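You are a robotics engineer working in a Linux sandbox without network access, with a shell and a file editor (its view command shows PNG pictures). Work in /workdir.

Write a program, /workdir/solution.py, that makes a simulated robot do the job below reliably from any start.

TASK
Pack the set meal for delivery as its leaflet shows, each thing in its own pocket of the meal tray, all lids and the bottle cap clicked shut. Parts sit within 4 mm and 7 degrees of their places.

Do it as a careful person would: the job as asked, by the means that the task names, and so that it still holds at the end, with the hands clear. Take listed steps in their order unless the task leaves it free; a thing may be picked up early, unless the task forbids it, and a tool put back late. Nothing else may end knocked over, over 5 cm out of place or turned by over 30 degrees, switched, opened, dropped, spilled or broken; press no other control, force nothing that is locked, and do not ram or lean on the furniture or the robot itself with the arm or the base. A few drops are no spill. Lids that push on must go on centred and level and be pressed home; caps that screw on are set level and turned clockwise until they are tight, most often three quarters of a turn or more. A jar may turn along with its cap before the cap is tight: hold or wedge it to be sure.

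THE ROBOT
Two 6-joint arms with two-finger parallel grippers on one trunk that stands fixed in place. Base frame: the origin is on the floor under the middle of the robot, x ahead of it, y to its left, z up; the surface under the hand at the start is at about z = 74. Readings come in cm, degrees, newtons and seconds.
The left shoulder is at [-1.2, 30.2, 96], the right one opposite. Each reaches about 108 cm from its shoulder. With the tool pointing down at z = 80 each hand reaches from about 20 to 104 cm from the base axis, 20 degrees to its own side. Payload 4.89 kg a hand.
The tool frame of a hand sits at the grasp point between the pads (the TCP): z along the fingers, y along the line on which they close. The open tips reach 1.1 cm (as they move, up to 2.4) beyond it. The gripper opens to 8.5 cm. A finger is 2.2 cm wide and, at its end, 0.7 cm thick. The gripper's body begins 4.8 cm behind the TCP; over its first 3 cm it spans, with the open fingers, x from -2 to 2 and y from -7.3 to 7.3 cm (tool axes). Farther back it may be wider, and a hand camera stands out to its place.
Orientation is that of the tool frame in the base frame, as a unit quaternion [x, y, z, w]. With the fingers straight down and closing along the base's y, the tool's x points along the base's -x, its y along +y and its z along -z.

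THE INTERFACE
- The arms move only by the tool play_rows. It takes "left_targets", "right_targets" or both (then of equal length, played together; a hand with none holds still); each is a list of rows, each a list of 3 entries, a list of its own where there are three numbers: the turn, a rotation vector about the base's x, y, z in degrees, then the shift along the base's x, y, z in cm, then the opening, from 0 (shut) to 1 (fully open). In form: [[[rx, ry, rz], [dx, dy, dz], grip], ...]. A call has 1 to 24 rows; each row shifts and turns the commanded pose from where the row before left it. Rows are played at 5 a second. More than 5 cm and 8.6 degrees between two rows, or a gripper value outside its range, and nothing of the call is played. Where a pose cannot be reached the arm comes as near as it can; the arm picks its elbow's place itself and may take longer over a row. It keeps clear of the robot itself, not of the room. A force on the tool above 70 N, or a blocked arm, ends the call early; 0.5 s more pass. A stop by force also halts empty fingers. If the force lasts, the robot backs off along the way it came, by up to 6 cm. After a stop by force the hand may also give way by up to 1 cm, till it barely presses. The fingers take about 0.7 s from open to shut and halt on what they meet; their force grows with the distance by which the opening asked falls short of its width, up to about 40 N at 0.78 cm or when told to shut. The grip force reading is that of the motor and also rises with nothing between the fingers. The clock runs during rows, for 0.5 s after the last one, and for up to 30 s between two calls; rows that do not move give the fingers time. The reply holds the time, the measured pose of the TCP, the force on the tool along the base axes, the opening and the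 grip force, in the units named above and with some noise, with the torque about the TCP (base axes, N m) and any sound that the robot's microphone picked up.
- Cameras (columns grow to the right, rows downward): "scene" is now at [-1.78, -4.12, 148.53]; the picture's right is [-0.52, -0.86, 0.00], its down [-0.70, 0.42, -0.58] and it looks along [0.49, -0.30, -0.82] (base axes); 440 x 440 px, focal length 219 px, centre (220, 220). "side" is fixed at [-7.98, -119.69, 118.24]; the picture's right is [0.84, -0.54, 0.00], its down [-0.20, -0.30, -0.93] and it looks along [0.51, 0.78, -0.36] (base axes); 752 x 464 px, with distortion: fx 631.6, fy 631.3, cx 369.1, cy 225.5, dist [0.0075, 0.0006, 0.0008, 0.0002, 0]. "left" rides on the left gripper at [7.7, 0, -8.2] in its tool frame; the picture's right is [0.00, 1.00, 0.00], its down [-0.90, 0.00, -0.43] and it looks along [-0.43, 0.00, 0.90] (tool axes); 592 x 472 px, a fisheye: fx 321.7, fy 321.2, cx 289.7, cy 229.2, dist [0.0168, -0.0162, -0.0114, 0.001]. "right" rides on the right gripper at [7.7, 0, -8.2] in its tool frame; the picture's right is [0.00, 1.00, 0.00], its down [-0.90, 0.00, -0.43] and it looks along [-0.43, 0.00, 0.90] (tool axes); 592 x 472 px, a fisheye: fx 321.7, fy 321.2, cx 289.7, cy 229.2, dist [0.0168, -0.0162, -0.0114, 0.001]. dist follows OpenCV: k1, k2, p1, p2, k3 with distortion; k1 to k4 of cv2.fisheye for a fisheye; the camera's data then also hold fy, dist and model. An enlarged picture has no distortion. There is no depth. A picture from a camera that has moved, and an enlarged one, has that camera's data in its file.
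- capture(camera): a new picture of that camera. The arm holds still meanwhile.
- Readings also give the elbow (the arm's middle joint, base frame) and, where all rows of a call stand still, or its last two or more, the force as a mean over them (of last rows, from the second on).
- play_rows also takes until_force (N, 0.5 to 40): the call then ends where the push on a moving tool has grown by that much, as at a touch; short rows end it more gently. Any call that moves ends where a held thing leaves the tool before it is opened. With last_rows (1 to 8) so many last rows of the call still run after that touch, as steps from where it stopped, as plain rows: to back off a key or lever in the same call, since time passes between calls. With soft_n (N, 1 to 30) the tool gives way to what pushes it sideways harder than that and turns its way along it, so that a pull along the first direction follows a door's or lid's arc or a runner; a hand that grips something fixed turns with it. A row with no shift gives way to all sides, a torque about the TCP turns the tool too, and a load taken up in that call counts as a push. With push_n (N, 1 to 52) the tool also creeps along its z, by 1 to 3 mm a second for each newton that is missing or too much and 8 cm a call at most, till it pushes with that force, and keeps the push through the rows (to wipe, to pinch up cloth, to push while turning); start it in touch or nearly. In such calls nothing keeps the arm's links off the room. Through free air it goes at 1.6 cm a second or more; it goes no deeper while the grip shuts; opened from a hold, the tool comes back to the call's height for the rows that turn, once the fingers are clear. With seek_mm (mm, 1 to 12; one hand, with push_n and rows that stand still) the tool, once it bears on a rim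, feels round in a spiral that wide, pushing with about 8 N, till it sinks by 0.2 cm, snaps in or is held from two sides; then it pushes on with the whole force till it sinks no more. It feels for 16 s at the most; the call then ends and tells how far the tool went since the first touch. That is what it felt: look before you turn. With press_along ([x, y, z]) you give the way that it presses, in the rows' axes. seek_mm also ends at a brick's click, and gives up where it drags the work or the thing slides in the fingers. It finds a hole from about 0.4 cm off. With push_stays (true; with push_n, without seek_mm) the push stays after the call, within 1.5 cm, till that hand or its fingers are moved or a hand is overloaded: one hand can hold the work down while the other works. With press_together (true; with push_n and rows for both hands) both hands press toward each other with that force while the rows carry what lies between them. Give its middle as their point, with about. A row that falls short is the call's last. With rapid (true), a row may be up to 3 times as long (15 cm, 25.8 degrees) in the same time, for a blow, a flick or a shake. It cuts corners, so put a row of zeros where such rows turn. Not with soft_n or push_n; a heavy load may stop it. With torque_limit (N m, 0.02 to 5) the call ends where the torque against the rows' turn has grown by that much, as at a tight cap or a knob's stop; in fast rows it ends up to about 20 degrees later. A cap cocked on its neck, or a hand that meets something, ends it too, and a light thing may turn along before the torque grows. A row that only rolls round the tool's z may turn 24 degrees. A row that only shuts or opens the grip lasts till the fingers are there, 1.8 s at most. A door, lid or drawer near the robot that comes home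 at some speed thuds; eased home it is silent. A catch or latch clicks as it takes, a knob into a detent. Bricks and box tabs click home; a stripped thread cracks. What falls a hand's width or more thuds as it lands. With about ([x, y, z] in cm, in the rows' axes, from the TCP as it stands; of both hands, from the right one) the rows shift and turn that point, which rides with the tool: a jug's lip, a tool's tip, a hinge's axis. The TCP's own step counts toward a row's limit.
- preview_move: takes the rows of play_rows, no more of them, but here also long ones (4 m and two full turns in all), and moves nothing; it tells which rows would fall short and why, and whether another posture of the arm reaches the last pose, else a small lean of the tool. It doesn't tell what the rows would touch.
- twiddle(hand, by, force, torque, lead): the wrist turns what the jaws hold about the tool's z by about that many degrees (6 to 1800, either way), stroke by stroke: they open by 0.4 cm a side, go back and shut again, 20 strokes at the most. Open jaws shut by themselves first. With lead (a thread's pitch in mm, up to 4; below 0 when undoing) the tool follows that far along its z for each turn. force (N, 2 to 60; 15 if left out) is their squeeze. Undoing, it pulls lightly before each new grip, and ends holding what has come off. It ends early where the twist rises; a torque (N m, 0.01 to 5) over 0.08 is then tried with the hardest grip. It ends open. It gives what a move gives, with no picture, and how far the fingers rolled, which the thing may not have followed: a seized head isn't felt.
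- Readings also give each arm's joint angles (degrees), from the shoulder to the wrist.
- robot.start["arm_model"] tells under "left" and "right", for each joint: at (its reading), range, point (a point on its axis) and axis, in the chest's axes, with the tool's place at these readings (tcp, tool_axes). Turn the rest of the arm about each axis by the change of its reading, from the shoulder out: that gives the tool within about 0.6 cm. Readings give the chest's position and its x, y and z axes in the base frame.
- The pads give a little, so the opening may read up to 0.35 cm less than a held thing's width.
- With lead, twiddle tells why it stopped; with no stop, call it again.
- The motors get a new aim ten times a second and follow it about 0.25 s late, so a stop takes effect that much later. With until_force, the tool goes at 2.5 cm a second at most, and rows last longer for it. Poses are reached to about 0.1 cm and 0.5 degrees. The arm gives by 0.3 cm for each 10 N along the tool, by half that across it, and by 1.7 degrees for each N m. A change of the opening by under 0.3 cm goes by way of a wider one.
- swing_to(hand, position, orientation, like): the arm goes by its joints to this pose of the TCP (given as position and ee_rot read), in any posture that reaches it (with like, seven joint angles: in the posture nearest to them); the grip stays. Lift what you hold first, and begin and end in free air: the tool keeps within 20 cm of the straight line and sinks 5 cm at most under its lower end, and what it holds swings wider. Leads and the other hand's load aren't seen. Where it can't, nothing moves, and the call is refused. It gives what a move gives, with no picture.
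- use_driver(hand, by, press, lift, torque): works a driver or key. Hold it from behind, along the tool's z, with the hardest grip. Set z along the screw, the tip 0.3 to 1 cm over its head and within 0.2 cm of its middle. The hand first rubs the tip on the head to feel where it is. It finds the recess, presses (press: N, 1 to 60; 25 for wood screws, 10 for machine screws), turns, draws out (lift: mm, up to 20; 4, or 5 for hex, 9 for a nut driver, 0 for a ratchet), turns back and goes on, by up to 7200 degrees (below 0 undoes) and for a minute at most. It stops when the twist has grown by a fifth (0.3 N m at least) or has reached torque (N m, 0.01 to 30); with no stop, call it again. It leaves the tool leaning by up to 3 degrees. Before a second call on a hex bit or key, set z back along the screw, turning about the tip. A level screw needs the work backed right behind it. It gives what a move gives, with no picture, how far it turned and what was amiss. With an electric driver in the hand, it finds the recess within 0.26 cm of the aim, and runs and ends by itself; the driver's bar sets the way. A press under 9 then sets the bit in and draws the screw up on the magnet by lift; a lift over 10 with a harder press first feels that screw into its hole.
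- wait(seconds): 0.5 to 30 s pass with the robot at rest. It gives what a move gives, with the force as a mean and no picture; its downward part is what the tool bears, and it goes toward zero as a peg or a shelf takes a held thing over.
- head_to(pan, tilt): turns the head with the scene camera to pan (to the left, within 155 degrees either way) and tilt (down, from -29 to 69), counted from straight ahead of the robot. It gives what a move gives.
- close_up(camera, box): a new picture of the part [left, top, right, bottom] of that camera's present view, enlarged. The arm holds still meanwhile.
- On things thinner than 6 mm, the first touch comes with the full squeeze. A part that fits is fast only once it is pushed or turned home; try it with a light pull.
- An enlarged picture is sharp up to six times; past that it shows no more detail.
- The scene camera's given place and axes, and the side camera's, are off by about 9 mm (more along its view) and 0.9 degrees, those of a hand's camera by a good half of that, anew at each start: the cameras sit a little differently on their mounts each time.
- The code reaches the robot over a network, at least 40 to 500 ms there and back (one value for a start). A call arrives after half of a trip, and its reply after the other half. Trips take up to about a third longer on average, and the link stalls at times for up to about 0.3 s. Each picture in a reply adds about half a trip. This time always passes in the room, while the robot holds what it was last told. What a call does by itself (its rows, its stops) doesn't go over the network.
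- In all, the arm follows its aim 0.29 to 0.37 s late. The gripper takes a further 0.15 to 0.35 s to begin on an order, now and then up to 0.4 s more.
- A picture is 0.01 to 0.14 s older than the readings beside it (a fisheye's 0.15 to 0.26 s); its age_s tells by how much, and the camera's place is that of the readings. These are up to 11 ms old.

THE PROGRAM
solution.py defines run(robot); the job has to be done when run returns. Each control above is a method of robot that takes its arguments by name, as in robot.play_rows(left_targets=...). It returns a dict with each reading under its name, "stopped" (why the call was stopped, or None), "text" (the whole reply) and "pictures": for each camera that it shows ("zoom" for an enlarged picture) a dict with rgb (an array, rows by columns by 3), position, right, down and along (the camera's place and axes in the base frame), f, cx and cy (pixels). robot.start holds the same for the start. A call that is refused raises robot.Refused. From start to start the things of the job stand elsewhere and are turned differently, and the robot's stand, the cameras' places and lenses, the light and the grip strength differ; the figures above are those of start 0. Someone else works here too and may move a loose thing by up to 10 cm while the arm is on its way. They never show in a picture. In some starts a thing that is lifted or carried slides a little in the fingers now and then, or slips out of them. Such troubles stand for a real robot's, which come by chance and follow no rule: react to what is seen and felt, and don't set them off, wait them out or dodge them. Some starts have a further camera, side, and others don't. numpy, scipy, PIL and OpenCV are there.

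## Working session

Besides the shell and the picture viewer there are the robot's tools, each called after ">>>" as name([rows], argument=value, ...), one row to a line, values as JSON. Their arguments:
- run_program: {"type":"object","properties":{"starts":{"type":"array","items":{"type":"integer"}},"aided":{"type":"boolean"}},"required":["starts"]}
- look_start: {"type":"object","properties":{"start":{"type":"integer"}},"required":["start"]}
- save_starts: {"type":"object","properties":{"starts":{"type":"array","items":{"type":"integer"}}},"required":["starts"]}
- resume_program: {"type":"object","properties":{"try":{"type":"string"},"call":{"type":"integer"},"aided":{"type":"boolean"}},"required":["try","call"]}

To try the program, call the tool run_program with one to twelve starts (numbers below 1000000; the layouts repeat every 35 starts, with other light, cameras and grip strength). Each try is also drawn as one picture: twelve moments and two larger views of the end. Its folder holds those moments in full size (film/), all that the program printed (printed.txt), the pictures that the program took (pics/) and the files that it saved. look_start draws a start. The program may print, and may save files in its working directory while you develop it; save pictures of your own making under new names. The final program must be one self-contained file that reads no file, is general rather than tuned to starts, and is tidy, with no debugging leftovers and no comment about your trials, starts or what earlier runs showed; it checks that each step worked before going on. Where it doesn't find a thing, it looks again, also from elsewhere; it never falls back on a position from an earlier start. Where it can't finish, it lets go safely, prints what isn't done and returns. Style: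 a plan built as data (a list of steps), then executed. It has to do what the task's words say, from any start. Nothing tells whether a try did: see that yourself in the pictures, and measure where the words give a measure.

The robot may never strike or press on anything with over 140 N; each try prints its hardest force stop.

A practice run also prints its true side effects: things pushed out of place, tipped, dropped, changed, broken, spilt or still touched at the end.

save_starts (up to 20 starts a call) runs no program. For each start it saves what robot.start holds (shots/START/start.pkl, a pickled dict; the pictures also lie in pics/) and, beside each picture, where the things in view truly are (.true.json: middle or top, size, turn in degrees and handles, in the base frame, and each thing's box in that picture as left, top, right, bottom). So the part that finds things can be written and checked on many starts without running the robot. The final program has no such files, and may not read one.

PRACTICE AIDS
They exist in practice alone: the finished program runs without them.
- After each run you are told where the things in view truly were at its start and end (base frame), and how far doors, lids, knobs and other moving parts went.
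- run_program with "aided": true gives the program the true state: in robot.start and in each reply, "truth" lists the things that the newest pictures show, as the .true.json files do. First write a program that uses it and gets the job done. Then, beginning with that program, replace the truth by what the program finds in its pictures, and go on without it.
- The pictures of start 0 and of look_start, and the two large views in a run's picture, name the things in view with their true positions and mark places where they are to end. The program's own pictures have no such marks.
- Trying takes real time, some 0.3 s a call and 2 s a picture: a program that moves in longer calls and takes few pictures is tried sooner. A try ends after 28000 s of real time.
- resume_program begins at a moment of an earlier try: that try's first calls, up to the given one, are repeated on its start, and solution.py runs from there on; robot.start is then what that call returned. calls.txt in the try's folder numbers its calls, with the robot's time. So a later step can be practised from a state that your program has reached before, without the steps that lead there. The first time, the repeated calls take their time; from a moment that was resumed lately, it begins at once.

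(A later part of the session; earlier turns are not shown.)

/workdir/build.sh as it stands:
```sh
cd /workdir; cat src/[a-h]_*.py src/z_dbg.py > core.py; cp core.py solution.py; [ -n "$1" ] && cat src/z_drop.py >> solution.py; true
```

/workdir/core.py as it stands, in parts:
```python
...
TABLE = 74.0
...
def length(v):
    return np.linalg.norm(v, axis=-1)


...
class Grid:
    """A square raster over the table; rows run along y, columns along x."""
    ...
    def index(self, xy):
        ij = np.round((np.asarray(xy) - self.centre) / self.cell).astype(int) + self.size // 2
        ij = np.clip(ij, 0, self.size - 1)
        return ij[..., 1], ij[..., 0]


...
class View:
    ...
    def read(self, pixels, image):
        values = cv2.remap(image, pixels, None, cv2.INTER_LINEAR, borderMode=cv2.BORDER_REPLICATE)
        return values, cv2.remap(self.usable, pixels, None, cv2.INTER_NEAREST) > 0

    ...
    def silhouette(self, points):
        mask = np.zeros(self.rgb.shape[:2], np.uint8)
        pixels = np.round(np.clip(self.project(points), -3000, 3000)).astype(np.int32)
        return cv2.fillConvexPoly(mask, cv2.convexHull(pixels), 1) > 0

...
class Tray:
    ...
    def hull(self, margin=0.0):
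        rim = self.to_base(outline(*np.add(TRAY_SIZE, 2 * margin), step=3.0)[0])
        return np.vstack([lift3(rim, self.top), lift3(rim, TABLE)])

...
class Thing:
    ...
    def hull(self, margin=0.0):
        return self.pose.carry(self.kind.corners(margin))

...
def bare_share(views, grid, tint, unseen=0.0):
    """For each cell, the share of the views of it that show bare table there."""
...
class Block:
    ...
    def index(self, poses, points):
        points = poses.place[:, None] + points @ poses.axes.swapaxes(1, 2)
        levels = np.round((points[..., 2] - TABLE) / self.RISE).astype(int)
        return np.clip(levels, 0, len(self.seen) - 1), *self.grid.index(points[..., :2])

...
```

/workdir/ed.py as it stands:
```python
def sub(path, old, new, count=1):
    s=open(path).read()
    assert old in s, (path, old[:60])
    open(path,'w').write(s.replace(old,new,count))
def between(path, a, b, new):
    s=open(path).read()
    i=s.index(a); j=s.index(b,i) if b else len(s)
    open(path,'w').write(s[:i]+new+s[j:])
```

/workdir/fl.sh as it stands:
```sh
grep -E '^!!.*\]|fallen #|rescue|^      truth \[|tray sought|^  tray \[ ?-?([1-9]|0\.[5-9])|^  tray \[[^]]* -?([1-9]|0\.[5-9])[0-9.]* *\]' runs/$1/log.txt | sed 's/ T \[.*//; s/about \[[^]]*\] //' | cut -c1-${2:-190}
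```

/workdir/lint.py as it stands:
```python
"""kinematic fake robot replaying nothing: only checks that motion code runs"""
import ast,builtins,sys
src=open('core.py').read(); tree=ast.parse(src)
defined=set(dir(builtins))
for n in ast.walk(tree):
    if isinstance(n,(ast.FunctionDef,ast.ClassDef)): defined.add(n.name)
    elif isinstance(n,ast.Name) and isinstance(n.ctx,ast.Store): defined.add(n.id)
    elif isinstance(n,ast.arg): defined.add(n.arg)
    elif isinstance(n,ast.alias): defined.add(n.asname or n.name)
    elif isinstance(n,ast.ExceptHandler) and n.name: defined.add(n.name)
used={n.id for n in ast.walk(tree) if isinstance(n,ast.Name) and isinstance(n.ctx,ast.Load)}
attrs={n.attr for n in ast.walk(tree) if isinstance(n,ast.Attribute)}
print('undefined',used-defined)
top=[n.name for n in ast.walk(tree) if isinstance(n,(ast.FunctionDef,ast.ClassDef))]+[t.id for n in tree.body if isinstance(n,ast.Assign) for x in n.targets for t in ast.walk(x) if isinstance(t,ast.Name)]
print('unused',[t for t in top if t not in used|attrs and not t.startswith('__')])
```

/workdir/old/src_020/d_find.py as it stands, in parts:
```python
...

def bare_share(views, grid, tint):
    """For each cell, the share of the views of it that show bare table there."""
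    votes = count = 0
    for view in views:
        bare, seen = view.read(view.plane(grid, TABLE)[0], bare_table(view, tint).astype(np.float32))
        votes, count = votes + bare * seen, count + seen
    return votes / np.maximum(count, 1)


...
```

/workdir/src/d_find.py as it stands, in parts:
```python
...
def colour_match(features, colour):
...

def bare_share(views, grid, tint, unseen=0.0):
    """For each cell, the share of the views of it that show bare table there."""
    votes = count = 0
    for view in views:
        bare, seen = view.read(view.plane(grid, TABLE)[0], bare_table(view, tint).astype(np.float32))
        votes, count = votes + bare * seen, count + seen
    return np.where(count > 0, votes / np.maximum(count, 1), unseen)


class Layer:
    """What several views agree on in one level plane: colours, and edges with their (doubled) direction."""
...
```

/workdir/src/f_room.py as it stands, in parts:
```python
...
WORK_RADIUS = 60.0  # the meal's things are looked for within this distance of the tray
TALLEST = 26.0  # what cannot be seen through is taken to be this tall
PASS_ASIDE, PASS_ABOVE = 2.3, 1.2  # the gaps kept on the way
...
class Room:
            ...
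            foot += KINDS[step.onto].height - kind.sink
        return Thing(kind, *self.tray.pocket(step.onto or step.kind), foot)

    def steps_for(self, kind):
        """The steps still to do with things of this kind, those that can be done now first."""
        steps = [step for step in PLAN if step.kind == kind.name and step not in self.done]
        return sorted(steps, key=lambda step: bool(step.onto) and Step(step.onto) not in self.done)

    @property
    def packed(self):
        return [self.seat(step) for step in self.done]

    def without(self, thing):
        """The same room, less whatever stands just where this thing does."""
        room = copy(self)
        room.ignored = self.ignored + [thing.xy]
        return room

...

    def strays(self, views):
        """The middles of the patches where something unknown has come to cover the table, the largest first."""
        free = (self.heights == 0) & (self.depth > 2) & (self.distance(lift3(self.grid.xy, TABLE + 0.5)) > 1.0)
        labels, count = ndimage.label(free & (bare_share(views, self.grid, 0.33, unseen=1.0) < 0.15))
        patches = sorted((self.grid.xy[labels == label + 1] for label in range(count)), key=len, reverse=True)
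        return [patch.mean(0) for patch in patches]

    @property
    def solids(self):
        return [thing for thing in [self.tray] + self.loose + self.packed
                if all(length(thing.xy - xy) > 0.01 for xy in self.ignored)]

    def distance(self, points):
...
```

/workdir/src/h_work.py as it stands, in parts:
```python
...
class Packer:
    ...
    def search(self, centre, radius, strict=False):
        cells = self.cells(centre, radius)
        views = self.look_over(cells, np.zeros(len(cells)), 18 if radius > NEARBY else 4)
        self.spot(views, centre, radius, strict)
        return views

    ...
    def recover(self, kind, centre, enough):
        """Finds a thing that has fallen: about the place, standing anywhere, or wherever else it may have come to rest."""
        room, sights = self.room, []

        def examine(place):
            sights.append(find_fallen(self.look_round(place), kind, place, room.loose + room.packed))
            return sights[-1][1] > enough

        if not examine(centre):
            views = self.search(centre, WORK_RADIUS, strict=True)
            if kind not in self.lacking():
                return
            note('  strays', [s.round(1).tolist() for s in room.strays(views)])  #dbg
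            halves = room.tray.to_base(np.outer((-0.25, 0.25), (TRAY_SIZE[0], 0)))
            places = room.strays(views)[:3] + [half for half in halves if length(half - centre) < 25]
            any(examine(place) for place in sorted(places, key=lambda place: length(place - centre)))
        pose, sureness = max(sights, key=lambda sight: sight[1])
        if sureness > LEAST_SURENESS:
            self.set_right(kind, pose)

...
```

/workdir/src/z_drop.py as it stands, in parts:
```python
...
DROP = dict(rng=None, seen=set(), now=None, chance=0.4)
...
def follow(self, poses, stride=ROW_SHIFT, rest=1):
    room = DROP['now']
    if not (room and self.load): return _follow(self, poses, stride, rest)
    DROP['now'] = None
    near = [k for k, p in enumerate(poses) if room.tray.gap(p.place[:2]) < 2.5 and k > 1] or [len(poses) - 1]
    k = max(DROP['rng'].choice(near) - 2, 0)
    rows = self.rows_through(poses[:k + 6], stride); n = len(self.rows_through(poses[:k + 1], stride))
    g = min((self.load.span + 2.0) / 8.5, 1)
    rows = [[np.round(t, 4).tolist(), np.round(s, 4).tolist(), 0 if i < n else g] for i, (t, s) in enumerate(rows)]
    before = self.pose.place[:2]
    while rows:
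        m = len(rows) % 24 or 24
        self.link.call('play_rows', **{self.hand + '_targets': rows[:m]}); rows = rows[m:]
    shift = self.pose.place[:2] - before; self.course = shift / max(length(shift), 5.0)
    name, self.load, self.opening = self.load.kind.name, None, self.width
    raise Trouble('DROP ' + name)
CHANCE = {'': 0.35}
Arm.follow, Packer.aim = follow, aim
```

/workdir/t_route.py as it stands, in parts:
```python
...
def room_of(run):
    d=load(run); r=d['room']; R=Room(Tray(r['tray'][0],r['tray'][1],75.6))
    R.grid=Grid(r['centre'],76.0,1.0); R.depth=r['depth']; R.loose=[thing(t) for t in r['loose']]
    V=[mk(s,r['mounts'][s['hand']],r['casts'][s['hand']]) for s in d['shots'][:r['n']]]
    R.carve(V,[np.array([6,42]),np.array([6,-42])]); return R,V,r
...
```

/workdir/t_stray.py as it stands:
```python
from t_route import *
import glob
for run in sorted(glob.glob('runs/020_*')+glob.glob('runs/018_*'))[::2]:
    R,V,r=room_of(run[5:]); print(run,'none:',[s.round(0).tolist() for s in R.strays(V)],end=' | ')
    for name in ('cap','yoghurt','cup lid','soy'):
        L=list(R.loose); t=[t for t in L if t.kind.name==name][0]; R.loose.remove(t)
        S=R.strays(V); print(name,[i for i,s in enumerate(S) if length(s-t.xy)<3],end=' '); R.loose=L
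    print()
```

```bash
cd /workdir && python - <<'E'
from ed import *
between('src/f_room.py','    def strays(','    @property\n    def solids','''    def strays(self, views):
        """The middles of the patches where something unknown has come to cover the table, the largest first."""
        grid = Grid(self.grid.centre, self.grid.half, 0.5)
        for view, thing in product(views, self.solids):
            view.usable[view.silhouette(thing.hull(0.8))] = 0
        free = ((self.heights == 0) & (self.depth > 2))[self.grid.index(grid.xy)]
        covered = ndimage.binary_opening(free & (bare_share(views, grid, 0.33, unseen=1.0) < 0.15), np.ones((3, 3)))
        labels, count = ndimage.label(covered)
        patches = sorted((grid.xy[labels == label + 1] for label in range(count)), key=len, reverse=True)
        return [patch.mean(0) for patch in patches]

''')
s=open('t_stray.py').read().replace("R.strays(V)","R.strays(deepcopy(V))"); open('t_stray.py','w').write(s)
E
sh build.sh; OPENBLAS_NUM_THREADS=1 python t_stray.py | cut -c1-260
```

```text
runs/018_start10 none: [[96.0, -37.0], [138.0, -15.0], [45.0, 21.0], [35.0, 19.0], [69.0, 44.0], [97.0, 39.0], [62.0, 47.0], [127.0, -60.0], [129.0, -58.0], [134.0, -54.0], [136.0, -52.0], [138.0, -50.0], [109.0, 27.0], [107.0, 29.0], [94.0, 42.0], [92.0, 44.0
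runs/018_start14 none: [[95.0, -17.0], [41.0, -53.0], [56.0, 31.0], [34.0, 27.0], [77.0, 22.0], [38.0, -77.0], [67.0, 39.0]] | cap [3] yoghurt [1] cup lid [3] soy [1] 
runs/018_start18 none: [[115.0, 17.0], [60.0, -52.0], [56.0, 31.0], [67.0, 29.0], [117.0, -65.0], [69.0, -52.0], [60.0, 38.0], [60.0, 20.0], [66.0, 22.0]] | cap [5] yoghurt [5] cup lid [6, 10] soy [1] 
runs/020_start115 none: [[96.0, -36.0], [92.0, -42.0], [110.0, 26.0], [45.0, 21.0], [35.0, 19.0], [135.0, -16.0], [62.0, 47.0], [127.0, -52.0], [131.0, -45.0], [105.0, 31.0], [103.0, 33.0], [101.0, 35.0], [99.0, 37.0], [97.0, 39.0], [95.0, 41.0], [93.0, 43.0],
runs/020_start74 none: [[93.0, 35.0], [68.0, 30.0], [105.0, -29.0]] | cap [1] yoghurt [0] cup lid [1, 4, 5, 6] soy [1] 
runs/020_start77 none: [[101.0, 0.0], [48.0, -49.0], [93.0, -26.0], [54.0, -48.0], [52.0, 35.0], [63.0, 30.0], [41.0, 35.0], [83.0, -67.0], [66.0, 41.0], [80.0, -69.0], [87.0, -65.0], [90.0, -63.0], [40.0, 43.0], [41.0, 27.0], [54.0, 28.0], [70.0, 42.0]] | cap
```

```bash
cd /workdir && python - <<'E'
from ed import *
between('src/f_room.py','    def strays(','    @property\n    def solids','''    def strays(self, views, kind):
        """The places where one of a thing's colours shows on what was free table, the likeliest first."""
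        grid = Grid(self.grid.centre, self.grid.half, 0.5)
        for view, thing in product(views, self.solids):
            view.usable[view.silhouette(thing.hull(0.5))] = 0
        layer = Layer(views, grid, TABLE + 1.2)
        free = ((self.heights == 0) & (self.depth > 2))[self.grid.index(grid.xy)] & layer.seen
        match = np.max([colour_match(layer.colours, face.colour) for face in kind.sides[:1] or kind.faces], 0) * free
        match = ndimage.gaussian_filter(match, 0.25 * (kind.width or kind.length) / grid.cell)
        peaks = (match == ndimage.maximum_filter(match, 31)) & (match > 0.3)
        return list(grid.xy[peaks][np.argsort(-match[peaks])])

''')
D='src/d_find.py'; W='src/h_work.py'
sub(D,'''def bare_share(views, grid, tint, unseen=0.0):''','''def bare_share(views, grid, tint):''')
sub(D,'''    return np.where(count > 0, votes / np.maximum(count, 1), unseen)
''','''    return votes / np.maximum(count, 1)
''')
sub(W,'for s in room.strays(views)])','for s in room.strays(views, kind)])')
sub(W,'room.strays(views)[:3]','room.strays(views, kind)[:2]')
open('t_stray.py','w').write('''from t_route import *
import glob
for run in sorted(glob.glob('runs/020_*')+glob.glob('runs/018_*'))[::2]:
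    R,V,r=room_of(run[5:]); print(run,end=' | ')
    for name in ('cap','yoghurt','cup lid','soy','roll','beans','rice','seaweed'):
        L=list(R.loose); t=[t for t in L if t.kind.name==name][0]; R.loose.remove(t)
        S=R.strays(deepcopy(V),t.kind); print(name,[i for i,s in enumerate(S) if length(s-t.xy)<5],len(S),end=' '); R.loose=L
    print()
''')
E
sh build.sh; OPENBLAS_NUM_THREADS=1 python t_stray.py | cut -c1-260
```

```text
runs/018_start10 | cap [0] 2 yoghurt [0] 3 cup lid [6] 18 soy [3] 7 roll [1] 9 beans [1] 2 rice [0] 5 seaweed [0] 2 
runs/018_start14 | cap [0, 1] 2 yoghurt [0] 1 cup lid [4] 12 soy [2] 4 roll [2] 7 beans [0] 2 rice [0] 7 seaweed [0] 1 
runs/018_start18 | cap [1] 2 yoghurt [2] 3 cup lid [2] 11 soy [0] 4 roll [0] 3 beans [0] 1 rice [0] 2 seaweed [0] 1 
runs/020_start115 | cap [0] 2 yoghurt [1] 2 cup lid [91] 102 soy [1] 6 roll [0] 7 beans [0] 3 rice [0] 6 seaweed [0] 2 
runs/020_start74 | cap [0] 2 yoghurt [0] 1 cup lid [6] 17 soy [0] 8 roll [1] 4 beans [0] 1 rice [0] 3 seaweed [0] 1 
runs/020_start77 | cap [0] 1 yoghurt [1] 2 cup lid [4] 15 soy [1] 5 roll [2] 6 beans [1] 2 rice [0] 5 seaweed [0] 1 
```

```bash
cd /workdir && python - <<'E'
from ed import *
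R='src/f_room.py'; W='src/h_work.py'
sub(R,'def strays(self, views, kind):','def strays(self, views, kind, centre):')
sub(R,'The places where one of','The places about a point where one of')
sub(R,'grid = Grid(self.grid.centre, self.grid.half, 0.5)','grid = Grid(centre, ROLLING_RANGE, 0.5)')
sub(R,'(self.depth > 2))[','(self.depth > 3))[')
sub(R,'TALLEST = 26.0','ROLLING_RANGE = 36.0  # how far a fallen thing may get\nTALLEST = 26.0')
sub(W,'room.strays(views, kind)','room.strays(views, kind, centre)',2)
sub(W,'self.search(centre, WORK_RADIUS, strict=True)','self.search(centre, ROLLING_RANGE, strict=True)')
sub(W,'centre)[:2] + [half','centre)[:3] + [half')
s=open('t_stray.py').read().replace("t.kind)","t.kind,(t.xy+R.tray.xy)/2)"); open('t_stray.py','w').write(s)
E
sh build.sh; OPENBLAS_NUM_THREADS=1 python t_stray.py | cut -c1-260
```

```text
runs/018_start10 | cap [0] 1 yoghurt [0] 1 cup lid [3] 17 soy [0] 2 roll [1] 4 beans [0] 1 rice [0] 2 seaweed [0] 1 
runs/018_start14 | cap [0] 1 yoghurt [0] 1 cup lid [1] 8 soy [1] 2 roll [0] 1 beans [0] 1 rice [0] 2 seaweed [0] 1 
runs/018_start18 | cap [0] 1 yoghurt [] 0 cup lid [0] 5 soy [0] 1 roll [0] 2 beans [0] 1 rice [0] 1 seaweed [0] 1 
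runs/020_start115 | cap [0] 1 yoghurt [0] 1 cup lid [3] 16 soy [0] 1 roll [0] 4 beans [0] 1 rice [0] 3 seaweed [0] 1 
runs/020_start74 | cap [0] 1 yoghurt [0] 1 cup lid [3] 8 soy [0] 1 roll [0] 1 beans [0] 1 rice [0] 2 seaweed [0] 1 
runs/020_start77 | cap [0] 1 yoghurt [0] 1 cup lid [2] 10 soy [0] 1 roll [0] 2 beans [0] 2 rice [0] 2 seaweed [0] 1 
```

```bash
cd /workdir && python - <<'E'
from ed import *
Z='src/z_drop.py'
sub(Z,"    k = max(DROP['rng'].choice(near) - 2, 0)\n","    k = max(DROP['rng'].choice(near) - 2, 0) if DROP['rng'].random() < 0.4 else DROP['rng'].randrange(min(len(poses), 16))\n")
sub(Z,"CHANCE = {'': 0.35}","CHANCE = {'': 0.25, 'yoghurt': 0.6, 'soy': 0.5, 'seaweed': 0.5, 'cap': 0.6, 'roll': 0.5, 'cutlery': 0.4}")
E
sh build.sh drop && python lint.py
```

```text
undefined set()
unused []
```

>>> run_program(starts=[110,116,117,106,107,114], aided=true)

```text
start 110: the program ran to its end; ended at 1715 s after 822 calls; force stops 0; side effects: none; picture: runs/022_start110/film.png
truly, at the start (base frame, cm): meal tray middle [52.0, -54.3, 74.8], turned -89.0 degrees; kimchi cup middle [48.7, -22.8, 75.9], turned -90.0 degrees; pickled radish cup middle [37.2, -33.7, 75.9], turned 3.0 degrees; spinach cup middle [57.7, -23.7, 75.9], turned -62.0 degrees; braised bean cup middle [45.1, -31.9, 75.9], turned -7.0 degrees; carrot salad cup middle [41.1, -24.4, 75.9], turned -91.0 degrees; rice tub middle [57.7, -77.9, 75.9], turned -76.0 degrees; rolled omelette tub middle [45.5, -91.0, 75.9], turned -72.0 degrees; foil rice roll middle [40.2, -78.6, 75.9], turned 154.0 degrees; yoghurt drink middle [39.1, -15.4, 77.7], turned 56.0 degrees; soy sauce bottle middle [33.0, -15.4, 76.5], turned 94.0 degrees; seaweed packet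 middle [34.2, -93.9, 76.2], turned 58.0 degrees; cutlery box middle [74.2, -88.9, 75.1], turned 138.0 degrees; round lid middle [56.9, -32.9, 74.5], turned -145.0 degrees; round lid middle [67.6, -31.8, 74.5], turned 24.0 degrees; round lid middle [66.1, -14.6, 74.5], turned -78.0 degrees
truly, at the end (base frame, cm): meal tray middle [52.1, -54.2, 74.8], turned -89.0 degrees; kimchi cup middle [60.8, -43.3, 76.3], turned -101.0 degrees; pickled radish cup middle [60.9, -50.5, 76.3], turned -6.0 degrees; spinach cup middle [61.2, -57.5, 76.3], turned -91.0 degrees; braised bean cup middle [61.3, -64.9, 76.3], turned -46.0 degrees; carrot salad cup middle [53.9, -65.7, 76.3], turned -140.0 degrees; rice tub middle [53.4, -45.1, 76.3], turned -89.0 degrees; rolled omelette tub middle [53.6, -56.9, 76.3], turned -89.0 degrees; foil rice roll middle [46.6, -47.0, 76.3], turned 91.0 degrees; yoghurt drink middle [46.7, -57.8, 78.1], turned 0.0 degrees; soy sauce bottle middle [46.9, -62.4, 76.9], turned 9.0 degrees; seaweed packet middle [46.4, -66.7, 76.6], turned 91.0 degrees; cutlery box middle [41.7, -51.4, 75.5], turned 91.0 degrees; round lid middle [60.9, -50.5, 77.9], turned -154.0 degrees; round lid middle [61.2, -57.5, 77.9], turned -1.0 degrees; round lid middle [66.5, -64.6, 75.5], turned -100.0 degrees
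kimchi into its pocket: the kimchi was not where it had been
cup lid onto spinach: DROP cup lid
cup lid onto beans: DROP cup lid
cup lid onto carrot: the cup lid was not where it had been
cup lid onto carrot: the cup lid was not where it had been
cup lid onto carrot: the cup lid was not where it had been
cup lid onto carrot: the cup lid was not where it had been
cup lid onto carrot: the cup lid was not where it had been
cup lid onto carrot: the cup lid was not where it had been
cup lid onto carrot: the cup lid was not where it had been
cup lid onto carrot: the cup lid was not where it had been
cup lid onto carrot: the cup lid was not where it had been
cup lid onto carrot: the cup lid was not where it had been
omelette into its pocket: DROP omelette
tub lid onto rice: DROP tub lid
tub lid onto omelette: the tub lid was not where it had been
yoghurt into its pocket: DROP yoghurt
soy into its pocket: DROP soy
cap onto soy: DROP cap
cutlery into its pocket: DROP cutlery
cup lid onto carrot: the cup lid is out of reach
Not done: cup lid onto carrot
real 2402 s cpu 203 s, 249 pictures, 573 calls troubles 29

start 116: the program ran to its end; ended at 4471 s after 1681 calls; force stops 0; side effects: none; picture: runs/022_start116/film.png
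truly, at the start (base frame, cm): meal tray middle [69.3, 0.8, 74.8], turned -42.0 degrees; kimchi cup middle [43.3, 14.8, 75.9], turned -125.0 degrees; pickled radish cup middle [47.1, -6.4, 75.9], turned 116.0 degrees; spinach cup middle [50.2, 21.8, 75.9], turned 42.0 degrees; braised bean cup middle [48.5, 8.3, 75.9], turned -47.0 degrees; carrot salad cup middle [42.5, 0.4, 75.9], turned -127.0 degrees; rice tub middle [86.2, -15.5, 75.9], turned -45.0 degrees; rolled omelette tub middle [88.8, -34.9, 75.9], turned -42.0 degrees; foil rice roll middle [66.4, -22.2, 75.9], turned -34.0 degrees; yoghurt drink middle [46.7, 36.6, 77.7], turned -160.0 degrees; soy sauce bottle middle [38.1, 19.0, 76.5], turned -170.0 degrees; seaweed packet middle [78.1, -34.4, 76.2], turned -3.0 degrees; cutlery box middle [99.2, -7.1, 75.1], turned 33.0 degrees; round lid middle [54.2, 15.1, 74.5], turned -45.0 degrees; round lid middle [60.0, 23.5, 74.5], turned -44.0 degrees; round lid middle [56.8, 44.5, 74.5], turned -142.0 degrees
truly, at the end (base frame, cm): meal tray middle [79.6, 6.9, 74.8], turned -35.0 degrees; kimchi cup middle [76.0, 20.4, 76.3], turned -105.0 degrees; pickled radish cup middle [81.8, 16.2, 76.3], turned 134.0 degrees; spinach cup middle [87.8, 12.3, 76.3], turned 40.0 degrees; braised bean cup middle [85.0, 6.0, 77.0], turned -57.0 degrees; carrot salad cup middle [89.9, 1.3, 76.3], turned -113.0 degrees; rice tub middle [72.9, 13.2, 76.3], turned -35.0 degrees; rolled omelette tub middle [73.8, -11.6, 75.9], turned -30.0 degrees; foil rice roll middle [70.6, 6.7, 76.3], turned -34.0 degrees; yoghurt drink middle [79.5, 0.5, 78.1], turned 165.0 degrees; soy sauce bottle middle [83.3, -2.2, 76.9], turned -171.0 degrees; seaweed packet middle [86.3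, -5.0, 76.6], turned -35.0 degrees; cutlery box middle [71.2, 0.1, 75.5], turned 145.0 degrees; round lid middle [55.9, -11.4, 74.5], turned -58.0 degrees; round lid middle [89.9, 1.3, 77.9], turned -47.0 degrees; round lid middle [87.8, 12.3, 77.9], turned -173.0 degrees
 onto carrot: DROP cup lid
omelette into its pocket: DROP omelette
omelette into its pocket: the omelette slipped out of the fingers
omelette into its pocket: the omelette would not go home
omelette into its pocket: the omelette cannot be put in place as it is held
omelette into its pocket: the left arm did not get through (None)
omelette into its pocket: the omelette cannot be put in place as it is held
omelette into its pocket: the right arm did not get through (None)
omelette into its pocket: the omelette cannot be put in place as it is held
omelette into its pocket: the omelette cannot be put in place as it is held
omelette into its pocket: there is no free place for the omelette
tub lid onto rice: the tub lid was not where it had been
soy into its pocket: the soy slipped out of the fingers
cap onto soy: the cap slipped out of the fingers
cap onto soy: the fallen cap was not gripped
cap onto soy: the cap has fallen where it cannot be gripped
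cap onto soy: the cap is not in sight
cutlery into its pocket: DROP cutlery
beans into its pocket: the beans was not where it had been
beans into its pocket: the beans was not where it had been
beans into its pocket: the beans was not where it had been
beans into its pocket: the beans was not where it had been
beans into its pocket: the beans was not where it had been
beans into its pocket: the beans was not where it had been
beans into its pocket: the beans was not where it had been
beans into its pocket: the beans was not where it had been
beans into its pocket: the beans was not where it had been
beans into its pocket: the beans was not where it had been
omelette into its pocket: there is no free place for the omelette
omelette into its pocket: there is no free place for the omelette
omelette into its pocket: there is no free place for the omelette
omelette into its pocket: there is no free place for the omelette
omelette into its pocket: there is no free place for the omelette
omelette into its pocket: there is no free place for the omelette
omelette into its pocket: there is no free place for the omelette
omelette into its pocket: there is no free place for the omelette
omelette into its pocket: there is no free place for the omelette
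omelette into its pocket: there is no free place for the omelette
cap onto soy: the cap is not in sight
Not done: beans into its pocket, cup lid onto beans, omelette into its pocket, tub lid onto omelette, cap onto soy
real 8569 s cpu 3212 s, 530 pictures, 1151 calls troubles 72

start 117: the program ran to its end; ended at 2245 s after 1036 calls; force stops 0; side effects: none; picture: runs/022_start117/film.png
truly, at the start (base frame, cm): meal tray middle [47.5, -38.1, 74.8], turned -92.0 degrees; kimchi cup middle [40.9, -6.5, 75.9], turned -165.0 degrees; pickled radish cup middle [27.5, -32.0, 75.9], turned 44.0 degrees; spinach cup middle [49.5, -5.9, 75.9], turned -98.0 degrees; braised bean cup middle [42.5, -14.4, 75.9], turned -87.0 degrees; carrot salad cup middle [30.2, -10.4, 75.9], turned -139.0 degrees; rice tub middle [49.0, -65.8, 75.9], turned -90.0 degrees; rolled omelette tub middle [42.3, -77.6, 75.9], turned -88.0 degrees; foil rice roll middle [31.3, -64.0, 75.9], turned -130.0 degrees; yoghurt drink middle [69.7, 0.9, 77.7], turned -27.0 degrees; soy sauce bottle middle [31.8, -3.7, 76.5], turned 113.0 degrees; seaweed packet middle [28.2, -80.6, 76.2], turned -6.0 degrees; cutlery box middle [66.2, -68.9, 75.1], turned 158.0 degrees; round lid middle [73.2, -14.3, 74.5], turned 83.0 degrees; round lid middle [49.9, -14.1, 74.5], turned -94.0 degrees; round lid middle [59.8, -6.9, 74.5], turned -71.0 degrees
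truly, at the end (base frame, cm): meal tray middle [47.5, -38.1, 74.8], turned -92.0 degrees; kimchi cup middle [57.0, -27.5, 76.3], turned 164.0 degrees; pickled radish cup middle [56.6, -34.9, 76.3], turned -13.0 degrees; spinach cup middle [61.0, -18.4, 76.4], turned -14.0 degrees; braised bean cup middle [56.0, -49.3, 76.3], turned -136.0 degrees; carrot salad cup middle [48.4, -49.9, 76.3], turned 160.0 degrees; rice tub middle [49.3, -29.2, 76.3], turned 87.0 degrees; rolled omelette tub middle [48.8, -40.9, 76.3], turned -92.0 degrees; foil rice roll middle [42.3, -30.5, 76.3], turned 88.0 degrees; yoghurt drink middle [41.9, -41.3, 78.1], turned -71.0 degrees; soy sauce bottle middle [41.8, -46.0, 76.9], turned 1.0 degrees; seaweed packet middle [41.1, -50.1, 76.6], turned 88.0 degrees; cutlery box middle [37.3, -34.7, 75.5], turned 87.0 degrees; round lid middle [73.2, -14.3, 74.5], turned 83.0 degrees; round lid middle [57.0, -27.5, 77.9], turned -116.0 degrees; round lid middle [56.0, -49.3, 77.9], turned -114.0 degrees
spinach into its pocket: DROP spinach
spinach into its pocket: the spinach was not where it had been
spinach into its pocket: the spinach was not where it had been
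spinach into its pocket: the spinach was not where it had been
spinach into its pocket: the spinach was not where it had been
spinach into its pocket: the spinach was not where it had been
spinach into its pocket: the spinach was not where it had been
spinach into its pocket: the spinach was not where it had been
spinach into its pocket: the spinach was not where it had been
spinach into its pocket: the spinach was not where it had been
beans into its pocket: DROP beans
carrot into its pocket: DROP carrot
rice into its pocket: DROP rice
tub lid onto rice: DROP tub lid
tub lid onto omelette: the tub lid would not go home
roll into its pocket: DROP roll
roll into its pocket: the roll has fallen where it cannot be gripped
yoghurt into its pocket: DROP yoghurt
yoghurt into its pocket: the yoghurt slipped out of the fingers
cap onto soy: DROP cap
spinach into its pocket: the spinach was not where it had been
spinach into its pocket: the spinach was not where it had been
spinach into its pocket: the spinach was not where it had been
spinach into its pocket: the spinach was not where it had been
spinach into its pocket: the spinach was not where it had been
spinach into its pocket: the spinach was not where it had been
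spinach into its pocket: the spinach was not where it had been
spinach into its pocket: the spinach was not where it had been
spinach into its pocket: the spinach was not where it had been
spinach into its pocket: the spinach was not where it had been
Not done: spinach into its pocket, cup lid onto spinach
real 2970 s cpu 250 s, 325 pictures, 711 calls troubles 40

start 106: the program ran to its end; ended at 1124 s after 538 calls; force stops 0; side effects: none; picture: runs/022_start106/film.png
truly, at the start (base frame, cm): meal tray middle [62.9, 5.8, 74.8], turned -89.0 degrees; kimchi cup middle [55.7, 38.3, 75.9], turned -65.0 degrees; pickled radish cup middle [46.9, 28.6, 75.9], turned -57.0 degrees; spinach cup middle [65.2, 37.8, 75.9], turned -94.0 degrees; braised bean cup middle [44.6, 9.4, 75.9], turned 39.0 degrees; carrot salad cup middle [47.2, 38.7, 75.9], turned -94.0 degrees; rice tub middle [67.7, -17.7, 75.9], turned 66.0 degrees; rolled omelette tub middle [45.4, -22.1, 75.9], turned -102.0 degrees; foil rice roll middle [45.2, -8.0, 75.9], turned -92.0 degrees; yoghurt drink middle [88.0, 45.1, 77.7], turned -88.0 degrees; soy sauce bottle middle [43.2, 46.1, 76.5], turned 162.0 degrees; seaweed packet middle [50.8, -36.5, 76.2], turned -31.0 degrees; cutlery box middle [76.5, -25.8, 75.1], turned 90.0 degrees; round lid middle [69.7, 29.2, 74.5], turned -118.0 degrees; round lid middle [79.9, 32.6, 74.5], turned -27.0 degrees; round lid middle [76.0, 45.4, 74.5], turned 118.0 degrees
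truly, at the end (base frame, cm): meal tray middle [63.0, 5.7, 74.8], turned -89.0 degrees; kimchi cup middle [71.9, 16.6, 76.3], turned -91.0 degrees; pickled radish cup middle [72.0, 9.5, 76.3], turned -75.0 degrees; spinach cup middle [72.2, 2.2, 76.3], turned -121.0 degrees; braised bean cup middle [72.0, -5.0, 76.3], turned 30.0 degrees; carrot salad cup middle [64.5, -6.0, 76.3], turned -133.0 degrees; rice tub middle [64.3, 14.7, 76.3], turned 91.0 degrees; rolled omelette tub middle [64.4, 3.2, 76.3], turned -89.0 degrees; foil rice roll middle [57.4, 12.9, 76.3], turned -89.0 degrees; yoghurt drink middle [57.7, 2.2, 78.1], turned -130.0 degrees; soy sauce bottle middle [57.7, -2.6, 76.9], turned 63.0 degrees; seaweed packet middle [57.1, -6.7, 76.6], turned 91.0 degrees; cutlery box middle [52.6, 8.5, 75.5], turned 91.0 degrees; round lid middle [72.2, 2.2, 77.9], turned -137.0 degrees; round lid middle [64.5, -6.0, 77.9], turned -64.0 degrees; round lid middle [72.0, -5.0, 77.9], turned 79.0 degrees
kimchi into its pocket: the kimchi was not where it had been
cup lid onto carrot: DROP cup lid
yoghurt into its pocket: DROP yoghurt
seaweed into its pocket: DROP seaweed
cap onto soy: DROP cap
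cap onto soy: the cap was not gripped
cap onto soy: the cap was not gripped
cap onto soy: the cap was not gripped
The meal is packed.
real 1727 s cpu 119 s, 133 pictures, 405 calls troubles 12

start 107: the program ran to its end; ended at 3713 s after 1379 calls; force stops 0; side effects: none; picture: runs/022_start107/film.png
truly, at the start (base frame, cm): meal tray middle [72.0, -2.6, 74.8], turned -89.0 degrees; kimchi cup middle [54.1, 37.0, 75.9], turned 116.0 degrees; pickled radish cup middle [58.6, 18.5, 75.9], turned -83.0 degrees; spinach cup middle [74.8, 18.4, 75.9], turned -114.0 degrees; braised bean cup middle [65.7, 17.8, 75.9], turned -90.0 degrees; carrot salad cup middle [56.1, 27.2, 75.9], turned -168.0 degrees; rice tub middle [76.5, -25.9, 75.9], turned -75.0 degrees; rolled omelette tub middle [65.4, -42.0, 75.9], turned -118.0 degrees; foil rice roll middle [53.8, -17.7, 75.9], turned 84.0 degrees; yoghurt drink middle [83.9, 34.8, 77.7], turned 108.0 degrees; soy sauce bottle middle [55.0, 9.6, 76.5], turned 124.0 degrees; seaweed packet middle [56.1, -42.1, 76.2], turned -11.0 degrees; cutlery box middle [96.0, -39.6, 75.1], turned 74.0 degrees; round lid middle [65.1, 27.4, 74.5], turned -179.0 degrees; round lid middle [86.1, 18.2, 74.5], turned -104.0 degrees; round lid middle [80.8, 26.8, 74.5], turned -91.0 degrees
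truly, at the end (base frame, cm): meal tray middle [72.1, -2.6, 74.8], turned -89.0 degrees; kimchi cup middle [80.8, 8.4, 76.3], turned 88.0 degrees; pickled radish cup middle [81.0, 1.2, 76.3], turned -92.0 degrees; spinach cup middle [81.3, -5.9, 76.3], turned -133.0 degrees; braised bean cup middle [81.4, -13.1, 76.3], turned -118.0 degrees; carrot salad cup middle [73.8, -14.2, 76.3], turned 163.0 degrees; rice tub middle [73.3, 6.5, 76.3], turned 91.0 degrees; rolled omelette tub middle [73.6, -5.2, 76.3], turned -89.0 degrees; foil rice roll middle [66.7, 4.5, 76.3], turned 91.0 degrees; yoghurt drink middle [66.8, -6.2, 78.1], turned 87.0 degrees; soy sauce bottle middle [67.0, -10.9, 76.9], turned 34.0 degrees; seaweed packet middle [66.3, -15.0, 76.6], turned 92.0 degrees; cutlery box middle [61.7, 0.1, 75.5], turned 91.0 degrees; round lid middle [81.0, 1.2, 77.9], turned 166.0 degrees; round lid middle [73.8, -14.2, 77.9], turned -123.0 degrees; round lid middle [81.4, -13.1, 77.9], turned -180.0 degrees
carrot into its pocket: DROP carrot
cup lid onto radish: DROP cup lid
cup lid onto spinach: DROP cup lid
cup lid onto beans: DROP cup lid
roll into its pocket: DROP roll
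yoghurt into its pocket: DROP yoghurt
seaweed into its pocket: DROP seaweed
cap onto soy: DROP cap
cap onto soy: the cap would not go home
cap onto soy: the cap would not go home
cap onto soy: the cap was not where it had been
cap onto soy: the cap would not go home
cap onto soy: the right arm did not get through (None)
cap onto soy: the cap would not go home
cap onto soy: the cap would not go home
cap onto soy: the right arm did not get through (None)
cap onto soy: the cap would not go home
cap onto soy: the cap would not go home
cap onto soy: the cap would not go home
cap onto soy: the right arm did not get through (None)
cap onto soy: the cap would not go home
cap onto soy: the cap would not go home
cap onto soy: the right arm did not get through (None)
cap onto soy: the cap would not go home
cap onto soy: the cap would not go home
cap onto soy: the cap would not go home
cap onto soy: the cap would not go home
Not done: cap onto soy
real 6366 s cpu 309 s, 333 pictures, 1046 calls troubles 58

start 114: the program ran to its end; ended at 1882 s after 822 calls; force stops 0; side effects: none; picture: runs/022_start114/film.png
truly, at the start (base frame, cm): meal tray middle [75.3, -5.3, 74.8], turned -2.0 degrees; kimchi cup middle [65.7, 26.3, 75.9], turned -90.0 degrees; pickled radish cup middle [62.1, 17.7, 75.9], turned -163.0 degrees; spinach cup middle [53.1, 7.1, 75.9], turned -84.0 degrees; braised bean cup middle [78.1, 30.1, 75.9], turned -98.0 degrees; carrot salad cup middle [55.6, 27.3, 75.9], turned -167.0 degrees; rice tub middle [66.8, -25.6, 75.9], turned -93.0 degrees; rolled omelette tub middle [66.4, -39.7, 75.9], turned -71.0 degrees; foil rice roll middle [53.8, -24.1, 75.9], turned 88.0 degrees; yoghurt drink middle [100.0, 24.5, 77.7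], turned -21.0 degrees; soy sauce bottle middle [55.3, 38.1, 76.5], turned -139.0 degrees; seaweed packet middle [57.5, -44.5, 76.2], turned -51.0 degrees; cutlery box middle [89.3, -39.8, 75.1], turned 20.0 degrees; round lid middle [73.2, 17.1, 74.5], turned 148.0 degrees; round lid middle [84.5, 16.8, 74.5], turned 40.0 degrees; round lid middle [86.4, 30.9, 74.5], turned -107.0 degrees
truly, at the end (base frame, cm): meal tray middle [75.3, -5.2, 74.8], turned -2.0 degrees; kimchi cup middle [64.9, 4.1, 76.3], turned -112.0 degrees; pickled radish cup middle [72.1, 3.8, 76.3], turned -178.0 degrees; spinach cup middle [79.2, 3.5, 76.3], turned -86.0 degrees; braised bean cup middle [86.3, 3.3, 76.3], turned -120.0 degrees; carrot salad cup middle [86.9, -4.3, 76.3], turned 161.0 degrees; rice tub middle [66.2, -3.5, 76.3], turned 178.0 degrees; rolled omelette tub middle [77.9, -3.9, 76.3], turned -2.0 degrees; foil rice roll middle [67.9, -10.3, 76.3], turned -2.0 degrees; yoghurt drink middle [78.6, -10.8, 78.1], turned -45.0 degrees; soy sauce bottle middle [83.2, -10.9, 76.9], turned -151.0 degrees; seaweed packet middle [87.6, -11.8, 77.2], turned 178.0 degrees; cutlery box middle [71.9, -15.5, 75.5], turned -2.0 degrees; round lid middle [79.2, 3.5, 77.9], turned 137.0 degrees; round lid middle [86.9, -4.3, 77.9], turned 28.0 degrees; round lid middle [86.3, 3.3, 77.9], turned -129.0 degrees
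radish into its pocket: the radish was not where it had been
cup lid onto radish: DROP cup lid
tub lid onto rice: DROP tub lid
yoghurt into its pocket: DROP yoghurt
seaweed into its pocket: DROP seaweed
seaweed into its pocket: the seaweed is out of reach
cap onto soy: DROP cap
cap onto soy: the fallen cap was not gripped
cap onto soy: the cap has fallen where it cannot be gripped
cap onto soy: the cap is out of reach
seaweed into its pocket: the seaweed was not where it had been
seaweed into its pocket: the seaweed was not gripped
seaweed into its pocket: the seaweed cannot be put in place as it is held
cap onto soy: the cap is out of reach
Not done: cap onto soy
real 2475 s cpu 185 s, 233 pictures, 589 calls troubles 21
```

```bash
cd /workdir; sh fl.sh 022_start110 170 | head -14; echo ...; grep -E '^  pick|^!!|^spotted' runs/022_start110/log.txt | sed 's/^spotted.*(.cup lid/spotted (cup lid/' | awk '/DROP cup lid/{n++} n>=4' | cut -c1-120 | head -12
```

```text
!! DROP cup lid [ 61.23 -57.9   81.94] 7.81
  fallen #46 cup lid [(0.75, 0.36, [68.5, -52.9, 74.4], 4), (0.63, 0.34, [68.5, -52.9, 74.4], 4)] None
      truth [([68.5, -52.8, 74.5], 0, 4.0)]
!! DROP cup lid [ 61.15 -64.99  81.85] 7.72
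  fallen #55 cup lid [(0.43, 0.16, [52.9, -65.9, 78.3], 32), (0.41, 0.15, [53.8, -65.4, 79.4], 43)] None
      truth [([65.3, -64.7, 76.6], 53, -90.0)]
  fallen #68 cup lid [(0.64, 0.17, [61.3, -57.6, 79.5], 38), (0.55, 0.11, [61.7, -65.2, 78.6], 18)] None
      truth [([65.3, -64.7, 76.6], 53, -90.0)]
  fallen #73 cup lid [(0.59, 0.18, [60.9, -43.4, 79.5], 34), (0.59, 0.16, [60.7, -50.9, 79.4], 42)] None
  fallen #78 cup lid [(0.61, 0.2, [61.5, -65.4, 78.1], 16), (0.48, 0.17, [45.0, -87.8, 78.3], 26)] None
      truth [([65.3, -64.7, 76.6], 53, -90.0)]
  fallen #83 cup lid [(0.53, 0.18, [45.8, -57.5, 75.3], 26), (0.51, 0.17, [46.4, -57.1, 76.2], 29)] None
  fallen #88 cup lid [(0.31, 0.12, [80.1, -64.6, 77.2], 59), (0.27, 0.13, [80.0, -64.1, 76.6], 61)] None
!! DROP omelette [ 35.4  -67.8   82.99] 7.21
...
!! DROP cup lid
spotted (cup lid', [76.3, -21.3], 0.7), ('seaweed', [34.3, -93.8], 0.58)] lacking ['cup lid']
spotted (cup lid', [76.3, -21.3], 0.7), ('seaweed', [34.3, -93.8], 0.58)] lacking ['cup lid']
  pick #92 [ 76.25 -21.22] [-0.1   0.12] 0.0 fit 0.48 
spotted (cup lid', [66.9, -64.6], 0.5)] lacking []
  pick #109 [ 66.85 -64.86] [-0.06 -0.28] 0.0 fit 0.11 | truth [-0.45  0.26]  tilt 23 z 73.8
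!! the cup lid was not where it had been
spotted (cup lid', [66.9, -64.6], 0.66)] lacking []
  pick #113 [ 66.07 -64.26] [-0.83  0.33] 0.0 fit 0.12 | truth [ 0.33 -0.34]  tilt 23 z 73.8
!! the cup lid was not where it had been
spotted (cup lid', [66.9, -64.6], 0.66)] lacking []
  pick #117 [ 66.31 -64.29] [-0.6   0.29] 0.0 fit 0.11 | truth [ 0.09 -0.31]  tilt 23 z 73.8
```

```bash
cd /workdir && sh fl.sh 022_start117 190 | head -16; grep -E '^  pick|^!!|^spotted|strays' runs/022_start117/log.txt | sed 's/^spotted.*(.spinach/spotted (spinach/' | awk '/DROP spinach/{n++} n>=1' | cut -c1-120 | head -9
```

```text
!! DROP spinach [ 59.05 -30.14  83.43] 7.07
  fallen #26 spinach [(0.66, 0.11, [58.4, -18.4, 76.9], 48), (0.66, 0.1, [57.0, -18.4, 76.9], 40)] None
      truth [([57.7, -18.0, 76.4], 84, -171.0)]
  fallen #40 spinach [(0.71, 0.11, [57.8, -18.1, 75.5], 6), (0.72, 0.1, [58.4, -18.6, 76.8], 46)] None
      truth [([57.7, -18.0, 76.4], 84, -171.0)]
  fallen #53 spinach [(0.72, 0.1, [58.4, -18.5, 76.7], 46), (0.67, 0.1, [57.0, -18.7, 77.4], 52)] None
      truth [([57.7, -18.0, 76.4], 84, -171.0)]
  fallen #66 spinach [(0.72, 0.09, [58.5, -19.0, 77.6], 54), (0.67, 0.08, [57.0, -18.4, 77.3], 54)] None
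      truth [([57.7, -18.0, 76.4], 84, -171.0)]
  fallen #79 spinach [(0.72, 0.1, [58.4, -18.9, 77.6], 57), (0.72, 0.1, [58.4, -18.5, 76.7], 46)] None
      truth [([57.7, -18.0, 76.4], 84, -171.0)]
  fallen #92 spinach [(0.72, 0.1, [58.4, -18.6, 76.8], 47), (0.67, 0.09, [56.5, -18.9, 77.7], 53)] None
      truth [([57.7, -18.0, 76.4], 84, -171.0)]
  fallen #105 spinach [(0.72, 0.08, [58.7, -18.7, 77.7], 54), (0.68, 0.08, [56.5, -18.9, 77.3], 56)] None
      truth [([57.7, -18.0, 76.4], 84, -171.0)]
  fallen #118 spinach [(0.72, 0.09, [58.4, -18.9, 77.6], 57), (0.68, 0.08, [56.5, -18.5, 77.3], 56)] None
!! DROP spinach [ 59.05 -30.14  83.43] 7.07
!! DROP spinach
spotted (spinach', [57.6, -18.5], 0.66)] lacking []
  pick #35 [ 57.87 -17.82] [0.22 0.7 ] 0.0 fit 0.1 | truth [-0.17 -0.18]  tilt 84 z 72.7
!! the spinach was not where it had been
spotted (spinach', [57.4, -18.5], 0.62)] lacking []
  pick #48 [ 57.9  -17.82] [0.5 0.7] 0.0 fit 0.09 | truth [-0.2  -0.18]  tilt 84 z 72.7
!! the spinach was not where it had been
spotted (spinach', [57.4, -18.5], 0.63)] lacking []
```

```bash
cd /workdir && f() { awk -v a="$2" -v b="$3" '$0~a{p=1} p&&b!=""&&$0~b{exit} p' runs/$1/log.txt | grep -E '^!!.*\]|^!! the [a-z ]* (is|has|was|may)|fallen #|rescue|^      truth \[|^  pick|^  placed|set down|gripped|lowered|^== |strays' | sed 's/ T \[.*//; s/about \[[^]]*\] //; s/np.float64//; s/ F \[.*//' | cut -c1-175 | head -$4; }; echo "## 114"; f 022_start114 "DROP seaweed" "" 52 | grep -v -i 'cutlery'
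```

```text
## 114
!! DROP seaweed [ 87.48 -15.07  82.66] 7.17
  fallen #118 seaweed [(0.62, 0.31, [87.4, -19.8, 77.1], 30), (0.54, 0.23, [87.6, -20.1, 76.6], 17)] ('lying', (0.34), [88.4, -20.6, 77.5], 47)
      truth [([87.4, -20.1, 77.2], 29, -3.0)]
== seaweed into its pocket  right lean 0 turn -90 [0.   0.   4.05] cost 1.11 t 1100.3
  pick #126 [ 89.13 -22.28] [ 1.52 -1.84] 10.99 fit 0.3 
== seaweed into its pocket  right lean 0 turn -90 [0.   0.   4.05] cost 1.09 t 1117.3
  pick #127 [ 87.83 -20.12] [-1.3   2.17] -11.77 fit 0.32 | truth [-0.43  0.02] 7.8 tilt 29 z 74.0
== seaweed into its pocket  right lean 0 turn -90 [0.   0.   4.05] cost 1.11 t 1119.8
  pick #128 [ 89.15 -18.42] [1.31 1.7 ] 11.86 fit 0.18 
== seaweed into its pocket  right lean 0 turn -90 [0.   0.   4.05] cost 1.11 t 1122.4
  pick #129 [ 90.42 -16.68] [1.28 1.74] -0.02 fit 0.18 
== seaweed into its pocket  right lean -8 turn -90 [0.   0.12 4.18] cost 1.86 t 1124.9
  pick #130 [ 91.82 -14.97] [1.39 1.71] -3.42 fit 0.2 
!! the seaweed is out of reach
== cap onto soy  right lean 0 turn -10 [0.  0.  2.6] cost 0.50 t 1127.5
  pick #131 [ 54.38 -35.37] [0.28 0.06] 0.0 fit 0.62 
  gripped 1.76 1.75 [-0.06  0.15  0.02] [-0.02  0.03  0.08]
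!! DROP cap [ 83.44 -10.74  85.07] 3.72
  fallen #136 cap [(0.57, 0.33, [86.9, -8.6, 76.4], 27), (0.62, 0.23, [86.0, -17.2, 75.3], 14)] None
  strays []
  fallen #148 cap [(0.61, 0.27, [86.7, -9.0, 76.7], 22), (0.6, 0.27, [95.4, 4.6, 77.6], 43)] None
  fallen #153 cap [(0.61, 0.26, [61.0, -16.3, 75.4], 47), (0.63, 0.25, [61.0, -16.3, 75.4], 48)] None
  rescue right [86.65 -8.85 78.7 ] yaw 57 lean 3 roll -0.02 1.75 3.55
  rescued w 0.00 [0.12 0.09 2.19] yaw -0.09
!! the fallen cap was not gripped [86.77 -8.76 80.89] 0.0
!! the fallen cap was not gripped
  fallen #159 cap [(0.62, 0.32, [86.7, -8.9, 76.4], 12), (0.64, 0.25, [94.6, -16.6, 76.2], 48)] None
  strays [[110.2, 22.3]]
  fallen #172 cap [(0.61, 0.39, [94.7, 6.4, 77.9], 63), (0.61, 0.32, [86.7, -8.8, 76.4], 16)] None
!! the cap has fallen where it cannot be gripped
!! the cap is out of reach
  pick #188 [ 89.38 -39.69] [ 0.03 -0.01] -0.97 fit 0.71 | truth [-0.08 -0.11] -0.0 tilt 0 z 74.0
  gripped 2.41 2.4 [-0.12 -0.22  0.55] [ 0.05 -0.13  0.03]
  lowered [0.03 0.06 0.05] yaw -0.09
  placed #190 [ 71.99 -15.43] [-0.06  0.07] 0.03 fit 0.74 | truth [-0.09 -0.07] -0.3 tilt 0 z 74.4
== seaweed into its pocket  right lean 0 turn -90 [0.   0.   4.05] cost 1.11 t 1633.3
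  pick #206 [ 89.08 -20.66] [ 1.7  -0.26] 11.05 fit 0.19 
!! the seaweed was not where it had been
== seaweed into its pocket  right lean 0 turn -90 [0.   0.   4.05] cost 1.09 t 1678.4
  pick #210 [ 85.78 -17.95] [-1.85  2.45] 0.57 fit 0.27 
== seaweed into its pocket  right lean 0 turn -90 [0.   0.   4.05] cost 1.08 t 1694.8
  pick #211 [ 86.72 -17.52] [0.95 0.43] -0.91 fit 0.18 
== seaweed into its pocket  right lean 0 turn -90 [0.   0.   4.05] cost 1.10 t 1697.1
  pick #212 [ 88.82 -19.19] [ 2.1  -1.67] 3.48 fit 0.27 
== seaweed into its pocket  right lean 0 turn -90 [0.   0.   4.05] cost 1.10 t 1699.3
  pick #213 [ 89.39 -21.14] [ 0.57 -1.96] 0.62 fit 0.29 
== seaweed into its pocket  right lean 0 turn -90 [0.   0.   4.05] cost 1.10 t 1701.6
  pick #214 [ 87.98 -20.58] [-1.41  0.56] -5.41 fit 0.23 | truth [-0.58  0.48] 0.6 tilt 28 z 74.0
== seaweed into its pocket  right lean 0 turn -90 [0.   0.   4.05] cost 1.10 t 1704.0
  pick #215 [ 89.2  -20.86] [ 1.22 -0.27] 3.33 fit 0.3 
== seaweed into its pocket  right lean 0 turn -90 [0.   0.   4.05] cost 1.10 t 1706.3
```

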